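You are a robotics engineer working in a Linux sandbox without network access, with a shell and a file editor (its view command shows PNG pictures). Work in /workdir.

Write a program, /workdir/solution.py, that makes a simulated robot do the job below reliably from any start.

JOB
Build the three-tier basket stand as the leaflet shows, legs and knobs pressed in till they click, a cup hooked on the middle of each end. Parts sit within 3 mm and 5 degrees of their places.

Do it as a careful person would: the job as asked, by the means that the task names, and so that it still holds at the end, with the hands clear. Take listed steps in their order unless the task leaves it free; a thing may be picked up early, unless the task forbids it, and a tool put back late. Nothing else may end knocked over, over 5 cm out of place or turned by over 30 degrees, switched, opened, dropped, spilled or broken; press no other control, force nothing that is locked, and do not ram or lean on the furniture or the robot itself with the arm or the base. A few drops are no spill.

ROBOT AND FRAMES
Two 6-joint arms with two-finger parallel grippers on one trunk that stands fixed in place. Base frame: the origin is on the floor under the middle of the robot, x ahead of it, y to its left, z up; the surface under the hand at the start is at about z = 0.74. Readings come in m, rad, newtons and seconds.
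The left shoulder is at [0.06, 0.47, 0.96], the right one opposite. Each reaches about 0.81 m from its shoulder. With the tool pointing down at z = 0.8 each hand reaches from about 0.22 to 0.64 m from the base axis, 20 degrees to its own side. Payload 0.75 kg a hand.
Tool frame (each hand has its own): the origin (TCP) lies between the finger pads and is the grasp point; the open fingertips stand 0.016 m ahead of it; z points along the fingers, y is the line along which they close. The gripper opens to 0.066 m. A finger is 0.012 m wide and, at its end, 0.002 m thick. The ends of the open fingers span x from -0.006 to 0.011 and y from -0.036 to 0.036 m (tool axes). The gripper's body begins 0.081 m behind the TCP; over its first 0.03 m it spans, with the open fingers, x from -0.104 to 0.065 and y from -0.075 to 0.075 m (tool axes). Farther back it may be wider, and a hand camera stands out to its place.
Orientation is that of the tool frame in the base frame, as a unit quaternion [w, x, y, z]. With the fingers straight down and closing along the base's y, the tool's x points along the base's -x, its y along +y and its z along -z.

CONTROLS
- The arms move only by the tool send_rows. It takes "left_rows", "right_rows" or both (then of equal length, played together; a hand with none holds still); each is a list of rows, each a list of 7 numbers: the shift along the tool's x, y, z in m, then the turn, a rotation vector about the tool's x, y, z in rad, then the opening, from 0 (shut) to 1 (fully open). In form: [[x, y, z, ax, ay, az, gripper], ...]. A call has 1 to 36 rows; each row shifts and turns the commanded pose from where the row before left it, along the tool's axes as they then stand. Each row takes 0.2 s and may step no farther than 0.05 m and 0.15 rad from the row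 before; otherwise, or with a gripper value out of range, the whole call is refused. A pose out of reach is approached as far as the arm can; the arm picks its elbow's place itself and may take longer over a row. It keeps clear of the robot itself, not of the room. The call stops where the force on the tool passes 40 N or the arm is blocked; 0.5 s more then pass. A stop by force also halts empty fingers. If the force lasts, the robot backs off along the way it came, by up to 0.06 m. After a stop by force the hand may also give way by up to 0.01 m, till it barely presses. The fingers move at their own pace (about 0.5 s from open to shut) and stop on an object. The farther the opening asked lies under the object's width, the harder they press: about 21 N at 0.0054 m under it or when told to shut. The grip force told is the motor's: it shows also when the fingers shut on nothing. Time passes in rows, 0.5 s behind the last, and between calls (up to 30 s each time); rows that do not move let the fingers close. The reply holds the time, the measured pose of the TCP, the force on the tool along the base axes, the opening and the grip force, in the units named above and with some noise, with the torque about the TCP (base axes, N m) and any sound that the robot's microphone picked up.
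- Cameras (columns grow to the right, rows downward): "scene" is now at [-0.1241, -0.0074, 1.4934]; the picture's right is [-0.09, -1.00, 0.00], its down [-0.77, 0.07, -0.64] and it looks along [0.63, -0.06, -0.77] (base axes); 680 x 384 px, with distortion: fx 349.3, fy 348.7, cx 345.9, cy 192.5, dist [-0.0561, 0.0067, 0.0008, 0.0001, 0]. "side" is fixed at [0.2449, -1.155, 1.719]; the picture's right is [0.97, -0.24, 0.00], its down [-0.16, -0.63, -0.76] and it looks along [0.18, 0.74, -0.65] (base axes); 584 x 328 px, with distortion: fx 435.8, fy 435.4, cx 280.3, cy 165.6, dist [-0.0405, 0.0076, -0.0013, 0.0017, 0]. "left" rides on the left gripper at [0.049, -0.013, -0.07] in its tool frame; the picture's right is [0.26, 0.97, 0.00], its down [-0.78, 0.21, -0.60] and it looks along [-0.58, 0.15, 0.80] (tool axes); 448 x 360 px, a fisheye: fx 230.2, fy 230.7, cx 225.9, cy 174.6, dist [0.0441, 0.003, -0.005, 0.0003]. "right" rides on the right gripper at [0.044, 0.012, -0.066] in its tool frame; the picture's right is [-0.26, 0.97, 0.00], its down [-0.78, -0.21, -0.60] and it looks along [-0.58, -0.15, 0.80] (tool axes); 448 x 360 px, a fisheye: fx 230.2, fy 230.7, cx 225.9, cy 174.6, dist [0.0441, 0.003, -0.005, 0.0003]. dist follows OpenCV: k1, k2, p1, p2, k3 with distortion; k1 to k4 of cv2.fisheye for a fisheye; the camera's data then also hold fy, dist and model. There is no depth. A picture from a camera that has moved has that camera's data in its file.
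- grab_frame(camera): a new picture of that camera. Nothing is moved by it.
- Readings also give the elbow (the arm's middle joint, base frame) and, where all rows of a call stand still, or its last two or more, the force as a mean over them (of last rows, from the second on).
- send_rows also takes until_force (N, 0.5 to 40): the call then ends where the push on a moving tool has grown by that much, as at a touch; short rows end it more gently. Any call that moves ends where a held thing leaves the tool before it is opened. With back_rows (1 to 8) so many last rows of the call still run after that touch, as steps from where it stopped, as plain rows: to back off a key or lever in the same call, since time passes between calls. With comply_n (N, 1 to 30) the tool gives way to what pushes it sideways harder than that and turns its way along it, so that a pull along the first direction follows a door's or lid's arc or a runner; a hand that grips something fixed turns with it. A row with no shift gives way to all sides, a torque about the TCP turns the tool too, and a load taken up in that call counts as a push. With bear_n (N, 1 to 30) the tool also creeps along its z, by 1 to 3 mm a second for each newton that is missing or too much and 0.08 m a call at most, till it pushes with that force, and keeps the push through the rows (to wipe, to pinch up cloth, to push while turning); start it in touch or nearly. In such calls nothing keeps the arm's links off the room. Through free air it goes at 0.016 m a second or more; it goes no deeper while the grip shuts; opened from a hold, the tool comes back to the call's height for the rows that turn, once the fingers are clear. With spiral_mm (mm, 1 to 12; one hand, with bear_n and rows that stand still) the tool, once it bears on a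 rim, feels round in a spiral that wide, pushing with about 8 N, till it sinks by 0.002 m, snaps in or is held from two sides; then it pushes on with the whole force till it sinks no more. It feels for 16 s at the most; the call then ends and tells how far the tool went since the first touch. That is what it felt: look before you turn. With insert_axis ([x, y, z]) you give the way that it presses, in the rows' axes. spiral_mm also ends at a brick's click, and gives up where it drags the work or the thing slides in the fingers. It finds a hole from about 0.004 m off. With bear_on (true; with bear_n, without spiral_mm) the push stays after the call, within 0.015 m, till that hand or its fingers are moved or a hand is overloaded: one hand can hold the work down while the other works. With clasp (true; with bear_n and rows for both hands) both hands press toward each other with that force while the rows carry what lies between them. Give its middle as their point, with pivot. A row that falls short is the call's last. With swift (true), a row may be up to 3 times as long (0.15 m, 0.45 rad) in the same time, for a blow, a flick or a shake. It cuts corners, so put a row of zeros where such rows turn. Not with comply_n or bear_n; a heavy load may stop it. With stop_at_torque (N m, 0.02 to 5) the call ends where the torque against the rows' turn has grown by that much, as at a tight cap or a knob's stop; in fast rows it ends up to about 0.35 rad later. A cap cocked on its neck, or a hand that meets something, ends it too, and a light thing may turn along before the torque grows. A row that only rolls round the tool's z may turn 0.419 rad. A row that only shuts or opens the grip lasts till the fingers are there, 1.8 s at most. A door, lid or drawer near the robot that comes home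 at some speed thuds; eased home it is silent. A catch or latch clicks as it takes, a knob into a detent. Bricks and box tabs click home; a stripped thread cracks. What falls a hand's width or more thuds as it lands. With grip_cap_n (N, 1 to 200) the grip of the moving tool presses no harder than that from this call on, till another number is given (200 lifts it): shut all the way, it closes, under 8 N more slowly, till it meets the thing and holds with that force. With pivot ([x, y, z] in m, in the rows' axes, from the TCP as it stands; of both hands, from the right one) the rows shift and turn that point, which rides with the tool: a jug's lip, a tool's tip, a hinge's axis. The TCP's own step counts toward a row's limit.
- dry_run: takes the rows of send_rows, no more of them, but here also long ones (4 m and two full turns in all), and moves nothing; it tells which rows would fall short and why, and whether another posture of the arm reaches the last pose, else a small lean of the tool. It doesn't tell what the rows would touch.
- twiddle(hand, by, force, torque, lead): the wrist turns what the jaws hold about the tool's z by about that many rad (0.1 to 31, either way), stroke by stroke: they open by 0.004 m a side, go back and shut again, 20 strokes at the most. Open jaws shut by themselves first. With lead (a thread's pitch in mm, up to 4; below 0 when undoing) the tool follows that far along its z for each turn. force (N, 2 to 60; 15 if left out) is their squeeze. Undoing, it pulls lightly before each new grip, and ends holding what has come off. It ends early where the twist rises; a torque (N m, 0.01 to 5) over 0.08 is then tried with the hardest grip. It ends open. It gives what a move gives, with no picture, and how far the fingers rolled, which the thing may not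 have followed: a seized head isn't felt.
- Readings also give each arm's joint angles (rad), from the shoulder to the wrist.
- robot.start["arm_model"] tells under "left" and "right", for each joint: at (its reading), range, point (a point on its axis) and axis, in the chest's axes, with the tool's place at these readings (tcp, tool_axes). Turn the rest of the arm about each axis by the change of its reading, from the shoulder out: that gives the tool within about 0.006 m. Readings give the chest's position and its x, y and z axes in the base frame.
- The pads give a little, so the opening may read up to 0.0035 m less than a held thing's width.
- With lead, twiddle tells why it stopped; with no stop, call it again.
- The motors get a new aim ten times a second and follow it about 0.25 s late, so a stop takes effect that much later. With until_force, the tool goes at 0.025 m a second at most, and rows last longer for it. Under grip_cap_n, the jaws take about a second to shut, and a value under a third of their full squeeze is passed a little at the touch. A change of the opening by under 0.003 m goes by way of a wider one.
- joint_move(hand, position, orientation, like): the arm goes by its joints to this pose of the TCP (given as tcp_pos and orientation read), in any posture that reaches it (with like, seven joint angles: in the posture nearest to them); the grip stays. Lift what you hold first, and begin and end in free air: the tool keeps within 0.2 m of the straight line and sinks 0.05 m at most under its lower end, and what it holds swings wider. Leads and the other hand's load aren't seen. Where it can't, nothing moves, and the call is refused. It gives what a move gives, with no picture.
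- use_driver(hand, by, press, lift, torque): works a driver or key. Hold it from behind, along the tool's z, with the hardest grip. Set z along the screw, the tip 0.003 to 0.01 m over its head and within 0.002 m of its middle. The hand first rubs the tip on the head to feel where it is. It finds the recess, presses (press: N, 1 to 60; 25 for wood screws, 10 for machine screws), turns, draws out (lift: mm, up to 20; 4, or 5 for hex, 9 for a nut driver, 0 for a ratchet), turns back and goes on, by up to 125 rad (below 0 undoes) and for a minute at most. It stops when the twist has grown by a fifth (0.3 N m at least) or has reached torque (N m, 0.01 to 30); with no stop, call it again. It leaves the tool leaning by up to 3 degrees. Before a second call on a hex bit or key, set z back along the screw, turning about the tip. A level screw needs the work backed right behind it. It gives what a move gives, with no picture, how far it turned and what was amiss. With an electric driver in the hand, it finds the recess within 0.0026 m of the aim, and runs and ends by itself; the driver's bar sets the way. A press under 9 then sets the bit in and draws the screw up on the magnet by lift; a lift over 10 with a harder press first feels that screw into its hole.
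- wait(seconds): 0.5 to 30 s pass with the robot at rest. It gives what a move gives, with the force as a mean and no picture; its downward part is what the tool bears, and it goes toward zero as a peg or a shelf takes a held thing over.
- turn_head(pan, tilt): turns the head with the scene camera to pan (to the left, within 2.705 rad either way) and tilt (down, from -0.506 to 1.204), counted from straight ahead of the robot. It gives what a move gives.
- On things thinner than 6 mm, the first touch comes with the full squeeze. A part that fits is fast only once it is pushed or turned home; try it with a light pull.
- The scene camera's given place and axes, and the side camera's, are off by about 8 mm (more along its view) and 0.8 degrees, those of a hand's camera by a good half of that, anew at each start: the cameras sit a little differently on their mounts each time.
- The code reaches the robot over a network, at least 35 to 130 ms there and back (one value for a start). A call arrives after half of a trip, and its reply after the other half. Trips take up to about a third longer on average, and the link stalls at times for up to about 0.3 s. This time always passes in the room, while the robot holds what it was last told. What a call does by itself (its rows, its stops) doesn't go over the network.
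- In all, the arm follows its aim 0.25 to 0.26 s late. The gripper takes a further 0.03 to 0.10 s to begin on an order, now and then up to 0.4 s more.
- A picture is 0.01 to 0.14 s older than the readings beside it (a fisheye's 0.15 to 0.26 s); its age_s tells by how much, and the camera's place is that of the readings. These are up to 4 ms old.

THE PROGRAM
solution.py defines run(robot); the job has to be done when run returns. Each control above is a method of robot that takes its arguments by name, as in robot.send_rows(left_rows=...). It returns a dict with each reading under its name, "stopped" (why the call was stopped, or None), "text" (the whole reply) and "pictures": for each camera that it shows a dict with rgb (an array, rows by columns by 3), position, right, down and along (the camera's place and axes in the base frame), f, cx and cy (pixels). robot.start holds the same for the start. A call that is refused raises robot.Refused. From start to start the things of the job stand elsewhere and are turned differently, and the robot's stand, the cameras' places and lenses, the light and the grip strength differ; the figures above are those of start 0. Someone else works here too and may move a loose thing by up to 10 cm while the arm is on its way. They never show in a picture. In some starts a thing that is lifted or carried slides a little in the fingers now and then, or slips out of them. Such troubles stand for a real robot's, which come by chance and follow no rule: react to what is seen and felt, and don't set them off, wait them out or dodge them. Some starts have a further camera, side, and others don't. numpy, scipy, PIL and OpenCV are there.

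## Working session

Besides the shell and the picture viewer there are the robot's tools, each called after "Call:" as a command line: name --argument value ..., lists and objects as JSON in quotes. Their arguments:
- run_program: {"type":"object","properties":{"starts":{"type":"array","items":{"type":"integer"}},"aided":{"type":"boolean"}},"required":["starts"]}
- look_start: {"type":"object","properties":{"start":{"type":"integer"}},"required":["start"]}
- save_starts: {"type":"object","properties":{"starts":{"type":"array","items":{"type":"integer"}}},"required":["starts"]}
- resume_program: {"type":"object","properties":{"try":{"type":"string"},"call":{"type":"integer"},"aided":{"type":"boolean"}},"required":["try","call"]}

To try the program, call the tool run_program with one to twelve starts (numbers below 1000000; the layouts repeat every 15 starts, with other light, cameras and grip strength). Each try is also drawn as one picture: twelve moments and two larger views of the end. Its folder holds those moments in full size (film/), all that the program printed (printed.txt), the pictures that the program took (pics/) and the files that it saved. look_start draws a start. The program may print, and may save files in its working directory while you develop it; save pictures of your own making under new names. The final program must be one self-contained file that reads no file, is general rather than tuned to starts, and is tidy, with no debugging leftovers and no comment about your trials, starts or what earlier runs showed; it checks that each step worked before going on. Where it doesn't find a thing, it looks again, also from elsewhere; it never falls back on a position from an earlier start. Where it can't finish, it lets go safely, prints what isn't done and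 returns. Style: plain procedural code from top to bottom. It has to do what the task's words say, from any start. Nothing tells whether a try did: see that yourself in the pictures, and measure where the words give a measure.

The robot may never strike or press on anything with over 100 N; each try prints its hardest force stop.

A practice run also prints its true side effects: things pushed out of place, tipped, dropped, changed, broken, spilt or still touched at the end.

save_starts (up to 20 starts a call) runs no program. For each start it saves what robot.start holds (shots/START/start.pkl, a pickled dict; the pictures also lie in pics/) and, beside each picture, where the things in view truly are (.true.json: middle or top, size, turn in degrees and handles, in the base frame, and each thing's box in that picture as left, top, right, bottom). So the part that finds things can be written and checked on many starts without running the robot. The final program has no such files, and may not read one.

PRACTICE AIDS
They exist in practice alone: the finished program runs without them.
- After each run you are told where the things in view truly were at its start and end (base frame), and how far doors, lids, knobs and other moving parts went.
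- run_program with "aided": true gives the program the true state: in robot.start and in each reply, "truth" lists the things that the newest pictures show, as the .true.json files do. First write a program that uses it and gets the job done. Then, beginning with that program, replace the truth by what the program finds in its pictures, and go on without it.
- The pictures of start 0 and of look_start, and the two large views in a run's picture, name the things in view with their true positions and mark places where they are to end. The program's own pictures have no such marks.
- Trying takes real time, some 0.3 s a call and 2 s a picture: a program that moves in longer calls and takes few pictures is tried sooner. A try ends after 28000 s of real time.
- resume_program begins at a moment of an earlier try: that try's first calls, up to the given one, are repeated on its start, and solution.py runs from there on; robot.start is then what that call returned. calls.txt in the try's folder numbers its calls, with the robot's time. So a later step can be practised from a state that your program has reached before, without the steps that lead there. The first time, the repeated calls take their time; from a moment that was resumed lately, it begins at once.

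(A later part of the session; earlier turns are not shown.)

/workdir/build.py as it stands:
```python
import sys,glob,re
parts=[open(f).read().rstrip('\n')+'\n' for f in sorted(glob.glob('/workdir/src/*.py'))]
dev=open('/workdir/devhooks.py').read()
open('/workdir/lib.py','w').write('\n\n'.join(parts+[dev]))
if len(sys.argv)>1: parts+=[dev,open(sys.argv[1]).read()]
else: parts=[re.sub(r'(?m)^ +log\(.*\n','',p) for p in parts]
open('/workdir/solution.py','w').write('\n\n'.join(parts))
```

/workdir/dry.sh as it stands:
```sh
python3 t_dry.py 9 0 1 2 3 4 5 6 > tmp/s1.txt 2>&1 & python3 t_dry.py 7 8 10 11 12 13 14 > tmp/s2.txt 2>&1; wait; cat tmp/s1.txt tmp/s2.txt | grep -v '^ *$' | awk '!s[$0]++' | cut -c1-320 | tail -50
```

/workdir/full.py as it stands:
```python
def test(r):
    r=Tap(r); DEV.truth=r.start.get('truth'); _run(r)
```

```bash
cd /workdir && cat src/g_look.py
```

```text
# ---------------------------------------------------------------- looking

def view_pose(arm, point, azimuth, tilt, distance, roll=0.0):
    """The tool's pose at which its camera sees a point just clear of the fingers."""
    R = pointing(azimuth, tilt, roll)
    return frame(R, point - R @ (arm.mount[:3, 3] + distance * np.array([-0.24, 0, 0.97])))


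def views(arm, point, distances=(0.19, 0.24, 0.3, 0.36), square_to=np.zeros(3), side=np.zeros(3), flattest=0.95):
    """Free poses from which to look at a point, best of all square to one direction and from one side; the easiest first."""
    room, found = surroundings(arm), []
    for turn, tilt, distance in itertools.product((0, -0.5, 0.5, -1, 1), np.arange(0.15, flattest + 0.01, 0.2), distances):
        M = view_pose(arm, point, heading(point - arm.shoulder) + turn, tilt, distance)
        ray = unit(point - (M @ arm.mount)[:3, 3])
        cost = strain(arm, M) + 6 * distance + 0.5 * tilt + 0.2 * abs(turn) + 3 * abs(ray @ square_to) + 2 * ray @ side
        if cost < np.inf and clearance(M, arm.opening, room, load_of(arm)) > 0.025:
            found.append((cost, M))
    return [M for _, M in sorted(found, key=lambda f: f[0])]


LEAFLET_LEAN, MAT_HALF = 0.47, np.array([0.15, 0.38])


def map_at(height):
    return np.dstack([MAP, height + np.zeros(MAP.shape[:2])])


def disc(width):
    size = int(width / MAP_STEP) | 1
    return cv2.getStructuringElement(cv2.MORPH_ELLIPSE, (size, size))


def purity(picture, colour):
    """The share that a basket's colour has in each pixel's brightness."""
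    return paint(picture, colour) / (picture["rgb"].max(2) + np.float32(10))


def spot_basket(picture, colour, height):
    """The rough pose of a basket on the table, from its colour; or None."""
    rgb = picture["rgb"].reshape(-1, 3) + 1.0
    picture = balanced(picture, np.median(rgb / rgb.sum(1, keepdims=True), 0))
    P = app(inv(eye(picture)), map_at(height + RIM / 2))
    mask = (pixels(purity(picture, colour), project(picture, P)) > 0.28) & in_picture(picture, P, 0)
    mask = cv2.morphologyEx(cv2.morphologyEx(mask.astype(np.uint8), cv2.MORPH_CLOSE, disc(0.014)), cv2.MORPH_OPEN, disc(0.03))
    _, labels, stats, _ = cv2.connectedComponentsWithStats(mask)
    for k in 1 + np.argsort(-stats[1:, cv2.CC_STAT_AREA]):
        centre, size, angle = cv2.minAreaRect(MAP[labels == k].astype(np.float32))
        if 0.17 < max(size) < 0.27 and 0.11 < min(size) < 0.21:
            return frame(rot_z(np.radians(angle + 90 * (size[1] > size[0]))), [*centre, height])
    return None


def spot_tumbled(pictures, basket, near):
    """The two rough poses of a basket, lying any way, in which it covers what has its colour in the pictures."""
    chance, rays = np.random.default_rng(0), []
    for picture in pictures:
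        P = near + chance.normal(0, 0.1, (600, 3))
        P = P[in_sight(picture, P, known(basket))]
        image = cv2.morphologyEx(purity(picture, basket.colour), cv2.MORPH_CLOSE, np.ones((11, 11)))
        coloured = pixels(image, project(picture, app(inv(eye(picture)), P))) > 0.28
        rays.append((eye(picture)[:3, 3], P - eye(picture)[:3, 3], coloured - 0.4))
    R, centres, parents = Rotation.identity(50), np.tile(near, (50, 1)), np.arange(2000) % 50
    for spread in np.geomspace(1, 0.02, 24):
        R = Rotation.from_rotvec(chance.normal(0, spread, (2000, 3))) * R[parents]
        centres, merit = chance.normal(0, 0.08 * spread, (2000, 3)) + centres[parents], np.zeros(2000)
        for origin, ways, worth in rays:
            start, ways = R.inv().apply(origin - centres)[:, :, None], R.inv().as_matrix() @ ways.T
            half = np.sign(ways) * np.r_[HALF, RIM / 2][:, None]
            merit += (((-half - start) / ways).max(1) < ((half - start) / ways).min(1)) @ worth
        R, centres = R[np.argsort(-merit)[:50]], centres[np.argsort(-merit)[:50]]
    return sorted((frame(R[0].as_matrix() @ rot_y(a), centres[0]) @ frame(p=-RIM / 2 * EZ) for a in (0, np.pi)), key=lean)


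def overhead(pictures, height, things):
    """Each picture laid on the map at a height, and where it sees the map."""
    P = map_at(height).reshape(-1, 3)
    for picture in pictures:
        seen = np.linalg.norm(P - eye(picture)[:3, 3], axis=1) < 0.45
        seen[seen] = in_sight(picture, P[seen], things)
        rgb = pixels(picture["rgb"], project(picture, app(inv(eye(picture)), P)))
        yield rgb.reshape(MAP.shape[:2] + (3,)).astype(np.float32), seen.reshape(MAP.shape[:2])


def mat_colour(pictures):
    """The colour in which pictures show the grey mat round the front of the pink basket."""
    pink = baskets["pink"].pose
    outside = (np.abs(app(inv(pink), map_at(0))[..., :2]) - HALF).max(2)
    ring = (abs(outside - 0.035) < 0.02) & (MAP[..., 0] < pink[0, 3])
    layers = overhead(pictures, pink[2, 3], baskets.values())
    return np.median(np.vstack([rgb[seen & ring] for rgb, seen in layers] + [np.full((1, 3), 100)]), 0)


def warmth(rgb):
    return (rgb[..., 0] - rgb[..., 2]) / (rgb.max(2) + 10)


def filled(points):
    """The part of the map within the convex hull of some points."""
    planes = ConvexHull(points).equations
    return (MAP @ planes[:, :2].T + planes[:, 2]).max(2) < 0


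def opened(mask, width):
    return cv2.morphologyEx(mask.astype(np.uint8), cv2.MORPH_OPEN, disc(width))


def chart_mat(evidence):
    """Lays the mat where it covers the most grey and the least wood."""
    found, size = [], tuple((2 * MAT_HALF[::-1] / MAP_STEP).astype(int) | 1)
    for angle in np.arange(-0.2, 0.2, 0.005):
        P = MAP.mean((0, 1)) + (MAP - MAP.mean((0, 1))) @ rot_z(angle)[:2, :2].T
        merit = cv2.boxFilter(evidence[map_cell(P)], -1, size, borderType=cv2.BORDER_CONSTANT)
        found.append((merit.max(), angle, P.reshape(-1, 2)[merit.argmax()]))
    _, angle, centre = max(found, key=lambda f: f[0])
    bench.mat = (np.abs((MAP - centre) @ rot_z(angle)[:2, :2]) < MAT_HALF).all(2)


def chart_leaflet(sheet):
    """Notes the leaflet, which leans back from the front edge of the places that it hides."""
    def merit(line):
        depth = sheet @ rot_z(line[0])[:2, 0] - line[1]
        return (abs(depth - 0.005) < 0.005).sum() - (abs(depth + 0.005) < 0.005).sum()

    lines = [(a, d) for a in np.arange(-0.5, 0.5, 0.02)
             for d in np.percentile(sheet @ rot_z(a)[:2, 0], 1) + np.arange(-3, 8) * 0.003]
    angle, distance = max(lines, key=merit)
    foot = frame(rot_z(angle)) @ frame(p=[distance, 0, bench.top - MAT_THICKNESS])
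    depth, along = ((sheet - foot[:2, 3]) @ foot[:2, :2]).T
    left, right = np.percentile(along[abs(depth - 0.012) < 0.012], [0.5, 99.5])
    P = lattice([0.012, left, 0], [0.17, right, 0.265], 0.012)
    under = P[:, 0] - 0.012 - P[:, 2] * np.tan(LEAFLET_LEAN)
    P = P[(under > -0.006) & ((under < 0.008) | (np.minimum(P[:, 1] - left, right - P[:, 1]) < 0.001))]
    scenery.append(balls(app(foot, P), 0.012))
    bench.table &= ~filled(app(foot, box_corners([0.006, left, 0], [0.5, right, 0]))[:, :2])


def chart_table(pictures):
    """Finds the table, the mat on it, and the leaflet behind the mat."""
    pink = baskets["pink"].pose
    bench.top = pink[2, 3]
    layers = [np.ma.array(warmth(rgb), mask=~seen) for rgb, seen in overhead(pictures, bench.top - 0.004, baskets.values())]
    tone = np.ma.median(np.ma.stack(layers), 0)
    wood = (tone > 0.26).filled(False)
    bench.table = filled(MAP[opened(wood, 0.04) > 0])
    plain = (abs(tone) < 0.2).filled(False) & bench.table
    chart_mat(plain.astype(np.float32) - wood)
    labels = cv2.connectedComponents(opened(plain & ~bench.mat & (MAP[..., 0] > pink[0, 3] + 0.1), 0.018))[1]
    sheet = MAP[labels == 1 + np.bincount(labels.ravel(), minlength=2)[1:].argmax()]
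    if len(sheet) > 300:
        chart_leaflet(sheet)


def whiteness(rgb):
    usual = cv2.medianBlur(np.maximum(rgb.min(2), 0.68 * rgb.max(2)).astype(np.uint8), 21)
    return (rgb.min(2) / (usual + 8.0) - 1.05) / 0.35


def blueness(rgb):
    return ((rgb[..., 2] - rgb[..., :2].max(2)) / (rgb.max(2) + 10) - 0.12) / 0.1


def brownness(rgb):
    return cv2.morphologyEx(warmth(rgb), cv2.MORPH_TOPHAT, disc(0.04)) / 0.3


def likely_spots(pictures, look, height, size, things):
    """Places at which most pictures show that look so high above the floor, the likeliest first."""
    total, count = np.zeros(MAP.shape[:2]), 0.7
    for rgb, seen in overhead(pictures, np.maximum(floor_under(MAP), bench.top) + height, things):
        total, count = total + np.clip(look(rgb), 0, 1) * seen, count + seen
    share = (total / count).astype(np.float32) ** 2
    votes = cv2.GaussianBlur(share, (0, 0), size / 4 / MAP_STEP) - cv2.GaussianBlur(share, (0, 0), size / MAP_STEP)
    peaks = (votes == cv2.dilate(votes, disc(size + 0.01))) & (votes > 0.015) & bench.table
    return MAP[peaks][np.argsort(-votes[peaks])]


def nearest_views(pictures, point, things, count=6):
    def distance(picture):
        return np.linalg.norm(eye(picture)[:3, 3] - point)

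    around = point + box_corners([-0.008] * 3, [0.008] * 3)
    return [p for p in sorted(pictures, key=distance) if distance(p) < 0.48 and in_sight(p, around, things).sum() > 4][:count]


def middle(kind, pose):
    return app(pose, np.mean(BOUNDS[kind], 0))


def resting(kind, R, xy, height):
    """The pose of a part that is turned by R and rests on a level surface, its middle over xy."""
    lowest = (SHAPES[kind].samples[:, 0] @ R[2]).min()
    return frame(R, [*(xy - (R @ np.mean(BOUNDS[kind], 0))[:2]), height - lowest])


HALF_TURNS = {"cup": frame(rot_z(np.pi)), "leg": frame(rot_y(np.pi), LEG_LENGTH * EZ), "knob": frame(rot_y(np.pi), 0.04 * EZ)}


def best_shift(pictures, kind, pose, things, steps):
    """The agreement and the pose of a part at the best of some steps from a pose."""
    poses = [pose] + [moved(pose, step) for step in steps]
    merits = agreement(pictures, kind, poses, things)
    return merits.max(), poses[merits.argmax()]


def level_steps(reach, step):
    return lattice([-reach, -reach, 0], [reach, reach, 0], step)


def colours_at(picture, P):
    return pixels(picture["rgb"], project(picture, app(inv(eye(picture)), P))).astype(float)


def paleness(pictures, inner):
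    """How much whiter some points look than what lies round them."""
    outer = (inner[:, None] + 0.025 * np.array([EX, -EX, EY, -EY])).reshape(-1, 3)
    return np.median([(np.percentile(colours_at(p, inner).min(1), 30) + 5) / (np.percentile(colours_at(p, outer).min(1), 65) + 5)
                      for p in pictures])


def likeness(pictures, kind, pose, things):
    """The agreement of pictures with a part at a pose; nothing if what they show there has another colour."""
    P = app(pose, BALLS[kind][len(BALLS[kind]) // 3:, :3])
    rgb = np.vstack([colours_at(p, P)[in_sight(p, P, things)] for p in pictures] + [np.zeros((0, 3))])
    if len(rgb) == 0:
        return 0
    if kind == "cup" and np.median(blueness(rgb[None])) < 0:
        return 0
    if kind in ("leg", "knob") and (np.median(np.ptp(rgb, axis=1) / (rgb.max(1) + 10)) > 0.29 or np.median(rgb.min(1)) < 40):
        return 0
    return agreement(pictures, kind, [pose], things)[0]


def seek(pictures, kind, pose, things):
    """The likeness and the pose of a part that stands upright about there."""
    pose = best_shift(pictures, kind, pose, things, level_steps(0.007, 0.0015))[1]
    pose = refine(pictures, kind, pose, things, [0.003] * 3 + [1e-5] * 3)
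    return (agreement(pictures, kind, [pose], things)[0] if kind == "holder" else likeness(pictures, kind, pose, things)), pose


def seek_turned(pictures, kind, poses, things):
    """The likeness and the pose of a part, from the rough poses that it may have."""
    reaches = (9, 6, 4) if kind == "cup" else (4, 3)
    tried = [refine(pictures[:3], kind, pose, things, [0.012, 0.012, 0.005, 0.1, 0.1, 0.3], reaches=reaches) for pose in poses]
    best = sorted(tried, key=lambda pose: -agreement(pictures[:3], kind, [pose], things)[0])[:2]
    best += [pose @ HALF_TURNS[kind] for pose in best]
    best = [refine(pictures, kind, pose, things, [0.006] * 3 + [0.1] * 3, reaches=(5, 3, 3, 2)) for pose in best]
    return max(((likeness(pictures, kind, pose, things), pose) for pose in best), key=lambda found: found[0])


def find_basket(colour, height):
    """Looks round with the head for a basket that stands so high. Gives its rough pose, or None."""
    for arm in arms.values():
        park(arm)
    for pan in (0, 0.45, -0.45):
        note(robot.turn_head(pan=pan, tilt=0.88))
        note(robot.wait(seconds=0.5))
        pose = spot_basket(grab("scene"), colour, height)
        if pose is not None:
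            return pose
    return None


def tour(arm, centre):
    """Poses from which a hand's camera sees its half of the table."""
    poses = []
    for x, y, tilt in ((-0.14, 0.44, -0.2), (0.08, 0.44, 0.25), (0.08, 0.22, 0.3), (-0.14, 0.22, -0.1), (-0.15, 0.02, 0.1)):
        point = centre + [x, -arm.side * y, 0]
        choices = [view_pose(arm, point, heading(point - arm.shoulder), tilt + more, 0.3) for more in (0, 0.15, 0.3, 0.45)]
        poses += [M for M in choices if strain(arm, M) < 0.6][:1]
    return poses


def varied_views(arm, point, count, chance):
    """Poses that see a point from all kinds of sides."""
    poses = []
    for _ in range(3000):
        M = view_pose(arm, point, heading(point - arm.shoulder) + chance.uniform(-0.9, 0.9), chance.uniform(-0.2, 0.8),
                      chance.uniform(0.19, 0.3), chance.uniform(-1, 1) * (1.3 if len(poses) % 2 else 0.3))
        corners = app(M, HAND_CORNERS)
        lowest, farthest = min(M[2, 3] - 0.015, corners[:, 2].min()), corners[:, 0].max()
        if strain(arm, M) < 1.2 and lowest > TABLE_HEIGHT + 0.14 and farthest < baskets["pink"].pose[0, 3] + 0.12:
            poses.append(M)
        if len(poses) == count:
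            break
    return poses


def trusted(sighting):
    """Whether enough of a basket was matched to rule out a slip along its grid."""
    if sighting is None or sighting.count[0] < 30:
        return False
    return sighting.count[1] > 0 or sighting.count[2] >= 4 or (baskets[sighting.colour].fitted and sighting.surprise < 0.005)


def measure_arms(chance):
    """Both hands look over the table; their pictures give the arms' errors and the baskets' places."""
    taken, centre = {name: [] for name in arms}, baskets["pink"].pose[:3, 3]
    for arm in arms.values():
        own = min((baskets["yellow"], baskets["green"]), key=lambda b: np.linalg.norm(b.pose[:3, 3] - arm.shoulder))
        arm.grey = np.ones(3)
        for M in varied_views(arm, own.pose[:3, 3], 2, chance) + tour(arm, centre) + varied_views(arm, centre, 7, chance):
            if go_to(arm, M):
                taken[arm.name].append(snap(arm))
        park(arm)
        if not taken[arm.name] or not find_mount(arm, taken[arm.name]):
            raise GiveUp("the %s camera doesn't show its fingers" % arm.name)
    for _ in range(2):
        for arm in arms.values():
            arm.grey = mat_colour(taken[arm.name])
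        pictures = [balanced(picture, arm.grey) for arm in arms.values() for picture in taken[arm.name]]
        sightings = [see_basket(p, b.colour, b.pose) for p in pictures for b in baskets.values()
                     if np.linalg.norm(eye(p)[:3, 3] - b.pose[:3, 3]) < 0.42]
        sightings = [s for s in sightings if trusted(s)]
        if any(sum(s.picture["hand"] == name for s in sightings) < 4 for name in arms):
            raise GiveUp("the hands' cameras don't see the baskets")
        calibrate(sightings)
    return pictures


# ---------------------------------------------------------------- finding the parts

FALLEN = {"leg": [rot_y(1.605), rot_y(1.15), rot_y(2.0)], "knob": [rot_y(t) for t in (np.pi / 2, 1.0, 2.05, 2.6, np.pi)],
          "cup": [rot_y(-np.pi / 2), rot(EX * np.pi / 2), rot(-EX * np.pi / 2), rot_y(1.31), rot_y(3.21)]}
SURE = 0.42


def floors_near(xy, reach):
    return np.unique(floor_under(xy + level_steps(reach, reach)[:, :2]))


def top_basket():
    return max((b for b in baskets.values() if b.fitted), key=lambda b: b.pose[2, 3])


def open_seats():
    return [seat(top_basket(), c) for c in empty_corners(top_basket())]


def possible(kind, pose):
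    """Whether a part at that pose would rest on something, and not lie in another."""
    if any(apart(pose, place) < 0.006 for place in open_seats()):
        return all(apart(pose, p.pose) > 0.01 for p in known())
    above = app(pose, SHAPES[kind].samples[:, 0])[:, 2].min() - floors_near(middle(kind, pose)[:2], 0.02)
    depth = -spacing(placed(BALLS[kind], pose), obstacles(*[p for p in parts if p.kind == "holder"]))
    sunk, overlap = (0.012, 0.003) if kind == "cup" else (0.006, 0.007)
    return np.any((above > -sunk) & (above < 0.012)) and depth < overlap


def standing_at(pictures, kind, xy):
    """Likenesses and poses of a part that may stand about there."""
    things, height = known(), floor_under(xy)
    pictures = nearest_views(pictures, middle(kind, resting(kind, np.eye(3), xy, height)), things)
    if kind == "cup":
        return [seek_turned(pictures, kind, [resting(kind, rot_z(a), xy, height) for a in np.arange(10) * np.pi / 5], things)]
    return [seek(pictures, kind, resting(kind, np.eye(3), xy, h), things) for h in floors_near(xy, 0.02)]


def fallen_at(pictures, kind, xy):
    """Likenesses and poses of a part that may have fallen over about there."""
    things, height = known(), floor_under(xy)
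    pictures = nearest_views(pictures, np.r_[xy, height + 0.015], things)
    if len(pictures) < 2:
        return []
    count, along = {"leg": (48, 0.032), "knob": (12, 0.008), "cup": (8, 0)}[kind]
    poses = [resting(kind, rot_z(a) @ R, xy, height) for R in FALLEN[kind] for a in np.arange(count) * 2 * np.pi / count]
    if kind != "cup":
        steps = lattice([-along, -0.008, 0], [along, 0.008, 0], 0.002)
        found = [best_shift(pictures[:3], kind, pose, things, steps @ rot_z(heading(pose[:3, 2])).T) for pose in poses]
        poses = [pose for _, pose in sorted(found, key=lambda f: -f[0])
                 if paleness(pictures[:3], app(pose, BALLS[kind][:, :3])) > 1.1][:4]
    return [seek_turned(pictures, kind, poses, things)] if poses else []


LOOKS = {"leg": (whiteness, 0.083, 0.012, 24), "cup": (blueness, 0.02, 0.045, 4), "knob": (whiteness, 0.024, 0.018, 14)}


def find_parts(pictures, fallen):
    """Seeks the parts whose places aren't known, if so told also as fallen over. True if none is missing."""
    for kind, (look, height, size, count) in LOOKS.items():
        missing = [p for p in parts if p.kind == kind and p.pose is None]
        if missing:
            screens = [p for p in known() if p.kind in ("basket", "cup")]
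            spots = likely_spots(pictures, look, height, size, screens)
            found = [f for xy in spots[:count] for f in standing_at(pictures, kind, xy)]
            if fallen:
                others = [p for p in known() if p.kind != "holder"]
                spots = likely_spots(pictures, look, min(height, 0.012), max(size, 0.018), others)
                found += [f for xy in spots[:count // 3 + 1] for f in fallen_at(pictures, kind, xy)]
                found += [seek(nearest_views(pictures, middle(kind, place), others), kind, place, others)
                          for place in open_seats() if kind != "cup"]
            log("found", kind, found)
            for score, pose in sorted(found, key=lambda f: 0.05 * (lean(f[1]) > 0.5) - f[0]):
                if missing and score > SURE and possible(kind, pose):
                    missing.pop().pose = pose
    return all(p.pose is not None for p in parts)


def find_holders(pictures):
    for xy in likely_spots(pictures, brownness, 0.01, 0.024, baskets.values())[:20]:
        legs = [p.pose for p in known() if p.kind == "leg" and np.linalg.norm(p.pose[:2, 3] - xy) < 0.012]
        score, pose = (1, legs[0]) if legs else max(standing_at(pictures, "holder", xy), key=lambda f: f[0])
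        if score > SURE and all(apart(p.pose, pose) > 0.02 for p in parts if p.kind == "holder"):
            new_part("holder", frame(p=[*pose[:2, 3], bench.top]))


def look_at(arm, point, count, **choice):
    """Pictures of a point from up to so many different places."""
    poses = []
    for M in views(arm, point, **choice):
        if len(poses) < count and all(apart(M, earlier) > 0.07 for earlier in poses) and go_to(arm, M):
            poses.append(M)
            yield snap(arm)


def inspect(part):
    """Takes a closer look at a part that was found again, to tell whether and how it lies there. Gives the pictures."""
    centre = middle(part.kind, part.pose)
    arm = min(arms.values(), key=lambda a: np.linalg.norm(a.shoulder - centre))
    park(other(arm))
    pictures = list(look_at(arm, centre, 4, distances=(0.15, 0.18, 0.22)))
    if len(nearest_views(pictures, centre, known(part))) > 1:
        pose, part.pose = part.pose, None
        found = standing_at(pictures, part.kind, centre[:2]) + fallen_at(pictures, part.kind, centre[:2])
        found.append(seek_turned(nearest_views(pictures, centre, known()), part.kind, [pose], known()))
        log("found", part.kind, found)
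        found = [(score - 0.03 * (lean(M) > 0.5), M) for score, M in found if score > SURE and possible(part.kind, M)]
        part.pose = max(found, key=lambda f: f[0], default=(0, None))[1]
    return pictures


def search(near, pictures=()):
    """Looks for the missing parts, first about a place and then all over the table."""
    pictures, centre = list(pictures), baskets["pink"].pose[:2, 3]
    arm = min(arms.values(), key=lambda a: np.linalg.norm(a.shoulder[:2] - near))
    rounds = [[(arm, near, 4)]]
    rounds += [[(a, centre + [x, -a.side * y], 1) for x in (-0.17, 0.0, 0.15) for y in (0.5, 0.33, 0.16)]
               + [(a, centre, 2), (a, centre - [0.15, 0], 2)] for a in (arm, other(arm))]
    for looks in rounds:
        for arm, xy, count in looks:
            park(other(arm))
            if arm.held is None:
                set_grip(arm, FULL_OPENING)
            pictures += look_at(arm, np.r_[xy, floor_under(xy)], count, distances=(0.24, 0.3, 0.36))
        missing = [p for p in parts if p.pose is None]
        find_parts(pictures, True)
        for part in missing:
            if part.pose is not None:
                pictures += inspect(part)
        if all(p.pose is not None for p in missing):
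            return
    raise GiveUp("a %s isn't to be found" % next(p.name for p in parts if p.pose is None))


def find_everything(chance):
    for colour in ("pink", "yellow", "green"):
        for height in (bench.top, bench.top + 0.02, bench.top - 0.02):
            pose = find_basket(colour, height)
            if pose is not None:
                break
        else:
            raise GiveUp("the %s basket isn't to be seen" % colour)
        baskets[colour] = new_part("basket", pose, colour)
    pictures = measure_arms(chance)
    baskets["pink"].fitted = True
    chart_table(pictures)
    for kind in ["leg"] * 8 + ["knob"] * 4 + ["cup"] * 2:
        new_part(kind, None)
    complete = find_parts(pictures, False)
    find_holders(pictures)
    if not complete:
        search(baskets["pink"].pose[:2, 3] - [0.15, 0], pictures)


def survey():
    """Finds all that the job needs; begins afresh with other views if something stays unseen."""
    for attempt in range(3):
        try:
            for arm in arms.values():
                park(arm)
            for notes in (parts, baskets, scenery):
                notes.clear()
            return find_everything(np.random.default_rng(attempt))
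        except (GiveUp, Setback) as trouble:
            print("Again, since %s." % trouble)
    raise GiveUp("not everything is to be found")


def levelled(sighting):
    """The pose of a sighted basket; the level one that fits best, unless it plainly leans."""
    seen = eye(sighting.picture) @ sighting.pose
    if lean(seen) > 0.03:
        return seen
    noise = 2 * sighting.cov + np.diag([0.0003] * 3 + [0.003] * 3) ** 2
    scale = np.linalg.cholesky(np.linalg.inv(noise)).T
    loose = [0.01] * 3 + [1e-6] * 2 + [0.1]
    x = fit(lambda x: scale @ gap(inv(seen) @ level(seen) @ shift(x)), np.zeros(6), loose, rounds=2, soft=100)[0]
    return level(seen) @ shift(x)


def sight(arm, basket, guess, point=None):
    """A sighting of a basket by a hand's camera, or None. Looks twice if the stand seems to have jumped."""
    doubtful = None
    for picture in look_at(arm, middle("basket", guess) if point is None else point, 3, side=guess[:3, 2] - EZ):
        sighting = see_basket(picture, basket.colour, guess)
        if trusted(sighting):
            if doubtful is not None or not basket.fitted or sighting.surprise < 0.008:
                return sighting
            doubtful = sighting
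    return doubtful


def shift_to(basket, pose):
    """Notes where a basket stands; the whole stand goes along with a basket of it."""
    if pose[:3, 0] @ basket.pose[:3, 0] < 0:
        pose = pose @ frame(rot_z(np.pi))
    change = (level(pose) if basket.fitted else pose) @ inv(basket.pose)
    for part in [p for p in parts if p.fitted] if basket.fitted else [basket]:
        part.pose = change @ part.pose


def locate_basket(arm, basket, point=None):
    """Measures where a basket stands, if need be after a look with the head."""
    sighting = sight(arm, basket, basket.pose, point)
    if sighting is None:
        pose = find_basket(basket.colour, basket.pose[2, 3] if basket.fitted else bench.top)
        if pose is not None:
            shift_to(basket, pose)
            sighting = sight(arm, basket, basket.pose)
    if sighting is None:
        if not basket.fitted:
            lose(basket, basket.pose)
        raise Setback("the %s can't be made out" % basket.name)
    shift_to(basket, levelled(sighting))


def find_dropped(basket):
    """Finds a basket that is lost. It may lie on the stand or lean on it, so the first looks are from afar."""
    by_stand = np.linalg.norm((basket.last - top_basket().pose)[:2, 3]) < 0.2
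    height = min(basket.last[2, 3], top_basket().pose[2, 3] + TIER) if by_stand else bench.top
    basket.pose = moved(level(basket.last), (height - basket.last[2, 3]) * EZ)
    near, pictures = np.r_[basket.last[:2, 3], (height + bench.top + RIM) / 2], []
    for arm in sorted(arms.values(), key=lambda a: -np.linalg.norm(a.shoulder - near)):
        park(other(arm))
        set_grip(arm, FULL_OPENING)
        pictures += look_at(arm, near, 3, distances=(0.3, 0.35, 0.4))
    for pose in spot_tumbled(pictures, basket, near):
        basket.pose = pose
        sighting = sight(arm, basket, pose)
        log("held", pose, sighting)
        if sighting is not None:
            return shift_to(basket, levelled(sighting))
    locate_basket(arm, basket)
```

```bash
cd /workdir && python3 build.py full.py && bash dry.sh
```

```text
9 32s l:R0.6/0.2 l:R1.7/0.8 l:R0.3/0.4 l:L3.2/0.9 b:- >L0.4[31  0 88] l:R0.3/0.4 l:- >L2.3[41 -8 75] l:R0.6/0.7 l:R0.2/0.4 l:L0.8/0.7 b:R0.3/0.0 k:R2.1/0.8 k:R1.5/0.8 k:R0.7/0.4 k:R1.7/0.8 c:R1.6/0.7 c:R1.2/0.6
0 33s >R1.2[35  8 75] l:R0.5/0.2 l:R1.5/0.7 l:R0.3/0.3 l:L1.2/0.4 b:L2.1/0.6 l:L0.8/0.7 l:R0.2/0.5 l:L0.1/0.5 l:R0.2/0.4 b:R0.3/0.0 k:L1.3/0.8 k:R1.4/0.8 k:R0.5/0.4 k:R0.6/0.4 c:- >L0.7[54 34 74] c:L1.1/0.8 c:R0.6/0.0
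1 30s l:R0.4/0.4 l:R1.5/0.8 l:R0.5/0.2 l:L1.3/0.3 b:R1.0/0.4 l:L0.9/0.7 l:R0.2/0.5 l:L0.1/0.5 l:R0.2/0.4 b:R0.4/0.0 k:L1.9/0.8 k:R1.8/0.6 k:R1.3/0.4 k:R2.0/0.5 c:- >L0.7[54 34 74] c:L1.1/0.8 c:R0.6/0.0
2 27s l:R0.5/0.2 l:R1.7/0.8 l:R0.3/0.3 l:L1.6/0.4 b:R0.6/0.4 l:R0.2/0.5 l:L0.9/0.8 l:R0.2/0.4 l:L0.1/0.5 b:R0.3/0.0 k:L1.4/0.9 k:R1.7/0.8 k:R1.3/0.8 k:R1.0/0.0 c:L1.8/0.8 c:R1.5/0.4
3 33s >R1.8[ 35 -19  75] l:R0.4/0.5 l:L1.6/0.7 l:R0.5/0.2 l:L0.7/0.3 b:L0.9/0.4 l:L0.5/0.6 l:R0.3/0.4 l:L0.2/0.5 l:R0.2/0.4 b:R0.3/0.2 k:L1.4/0.7 k:R0.8/0.4 k:L1.2/0.4 k:R0.5/0.4 c:- >L0.8[56 39 74] c:L0.9/0.4 c:R0.8/0.2
4 31s l:R0.4/0.3 l:R0.3/0.5 l:R0.5/0.2 l:L1.2/0.4 b:R0.5/0.4 l:L1.1/0.8 l:R0.3/0.5 l:L0.2/0.5 l:R0.3/0.3 b:R0.2/0.0 k:L1.3/0.8 k:R0.5/0.2 k:R0.6/0.2 k:R1.4/0.7 c:- >L0.4[52 29 74] c:L1.1/0.8 c:R0.6/0.0
5 29s l:R0.8/0.3 l:L0.8/0.5 l:R0.3/0.4 l:L0.5/0.2 b:L0.7/0.0 l:L0.2/0.5 l:R0.2/0.5 l:L0.2/0.4 l:R0.2/0.4 b:R0.6/0.4 k:L1.2/0.8 k:R1.2/0.8 k:L0.7/0.4 k:R0.7/0.4 c:- >L0.9[56 43 74] c:L0.5/0.4 c:R0.9/0.4
6 28s l:R0.4/0.4 l:L1.0/0.3 l:R0.4/0.2 l:L0.5/0.2 b:L0.6/0.4 l:L0.3/0.5 l:R0.3/0.5 l:L0.2/0.4 l:R0.3/0.4 b:R0.4/0.0 k:R0.6/0.3 k:L0.8/0.5 k:R0.6/0.0 k:L1.6/0.9 c:R0.6/0.0 c:L0.7/0.4
7 29s l:R0.6/0.5 l:L0.9/0.5 l:R0.5/0.2 l:L0.5/0.2 b:L0.5/0.4 l:R0.2/0.5 l:L0.5/0.5 l:R0.2/0.4 l:L0.2/0.4 b:R0.6/0.4 k:L1.6/0.8 k:R2.6/0.7 k:L0.7/0.4 k:R0.6/0.4 c:L0.8/0.4 c:R0.7/0.2
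8 28s l:R0.4/0.3 l:R0.3/0.5 l:R0.5/0.2 l:L1.4/0.4 b:R1.0/0.4 l:L1.2/0.8 l:R0.3/0.5 l:L0.2/0.5 l:R0.3/0.3 b:R0.2/0.0 k:L1.5/0.8 k:R2.0/0.7 k:R1.6/0.8 k:R0.7/0.1 c:L1.2/0.8 c:R0.5/0.0
10 33s l:R0.4/0.4 l:R1.7/0.8 l:R0.5/0.2 l:L1.4/0.3 b:L1.3/0.6 l:L1.1/0.7 l:R0.3/0.5 l:L0.1/0.5 l:R0.2/0.4 b:R0.3/0.0 k:L1.3/0.8 k:R1.2/0.8 k:R0.6/0.5 k:R0.9/0.1 c:- >L0.2[46 21 75] c:L1.1/0.8 c:- >R1.1[ 50 -42  75] c:R0.5/0.2
11 28s l:R0.5/0.2 l:R1.5/0.8 l:R0.3/0.3 l:L1.4/0.3 b:R0.9/0.4 l:R0.2/0.5 l:L1.3/0.8 l:R0.2/0.4 l:L0.2/0.5 b:R0.3/0.2 k:L1.3/0.8 k:R0.5/0.3 k:R0.7/0.4 k:R0.6/0.3 c:L1.9/0.7 c:R0.7/0.0
12 29s l:R0.4/0.4 l:R1.5/0.8 l:R0.5/0.2 l:L1.2/0.3 b:R0.9/0.4 l:L0.9/0.7 l:R0.3/0.5 l:L0.1/0.5 l:R0.2/0.4 b:R0.3/0.0 k:R2.7/0.9 k:R1.3/0.8 k:R1.3/0.8 k:R1.2/0.6 c:L1.1/0.8 c:R0.9/0.2
13 29s l:R0.4/0.4 l:L0.8/0.3 l:R0.4/0.2 l:L0.5/0.2 b:L0.6/0.4 l:L0.5/0.4 l:R0.3/0.5 l:L0.2/0.4 l:R0.3/0.4 b:R0.3/0.2 k:L1.3/0.8 k:R0.9/0.3 k:R0.7/0.4 k:R0.8/0.2 c:L1.5/0.6 c:R1.6/0.2
14 33s >R0.8[ 56 -55  74] l:R0.4/0.4 l:R1.5/0.8 l:R0.5/0.2 l:L1.3/0.4 b:L1.2/0.6 l:L0.9/0.7 l:R0.3/0.5 l:L0.1/0.5 l:R0.2/0.4 b:R0.3/0.0 k:L1.3/0.8 k:R0.6/0.3 k:R0.6/0.4 k:R0.7/0.0 c:L1.9/0.7 c:R0.6/0.4
```

```bash
cd /workdir && python3 build.py && python3 unused.py; grep -n "log(\|pickle\|open(" solution.py | head; awk 'length>130' solution.py | wc -l; wc -l solution.py; mkdir -p old/v060 && cp solution.py old/v060/ && cp -r src old/v060/; python3 -c "import ast;ast.parse(open('solution.py').read())"; head -40 solution.py
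```

```text
unused top ['run']
dups []
begin shadows {'robot'}
solid UNDEFINED {'hollow'}
run shadows {'robot'}
long lines 0 of 2291 129
1081:        image = cv2.GaussianBlur(np.log(picture["rgb"] + np.float32(25)), (0, 0), 0.8)
0
2291 solution.py
"""Builds the three-tier basket stand: legs, yellow basket, legs, green basket, knobs, cups."""
import itertools
from types import SimpleNamespace

import cv2
import numpy as np
from scipy.optimize import linear_sum_assignment
from scipy.spatial import ConvexHull
from scipy.spatial.distance import cdist
from scipy.spatial.transform import Rotation

# ---------------------------------------------------------------- geometry

EX, EY, EZ = np.eye(3)


class GiveUp(Exception):
    """A step can't be done."""


class Setback(Exception):
    """A step went wrong and may be tried again."""


def rot(v):
    return cv2.Rodrigues(np.asarray(v, float))[0]


def rot_y(a):
    c, s = np.cos(a), np.sin(a)
    return np.array([[c, 0, s], [0, 1, 0], [-s, 0, c]])


def rot_z(a):
    c, s = np.cos(a), np.sin(a)
    return np.array([[c, -s, 0], [s, c, 0], [0, 0, 1]])


def frame(R=np.eye(3), p=(0, 0, 0)):
    M = np.eye(4)
```

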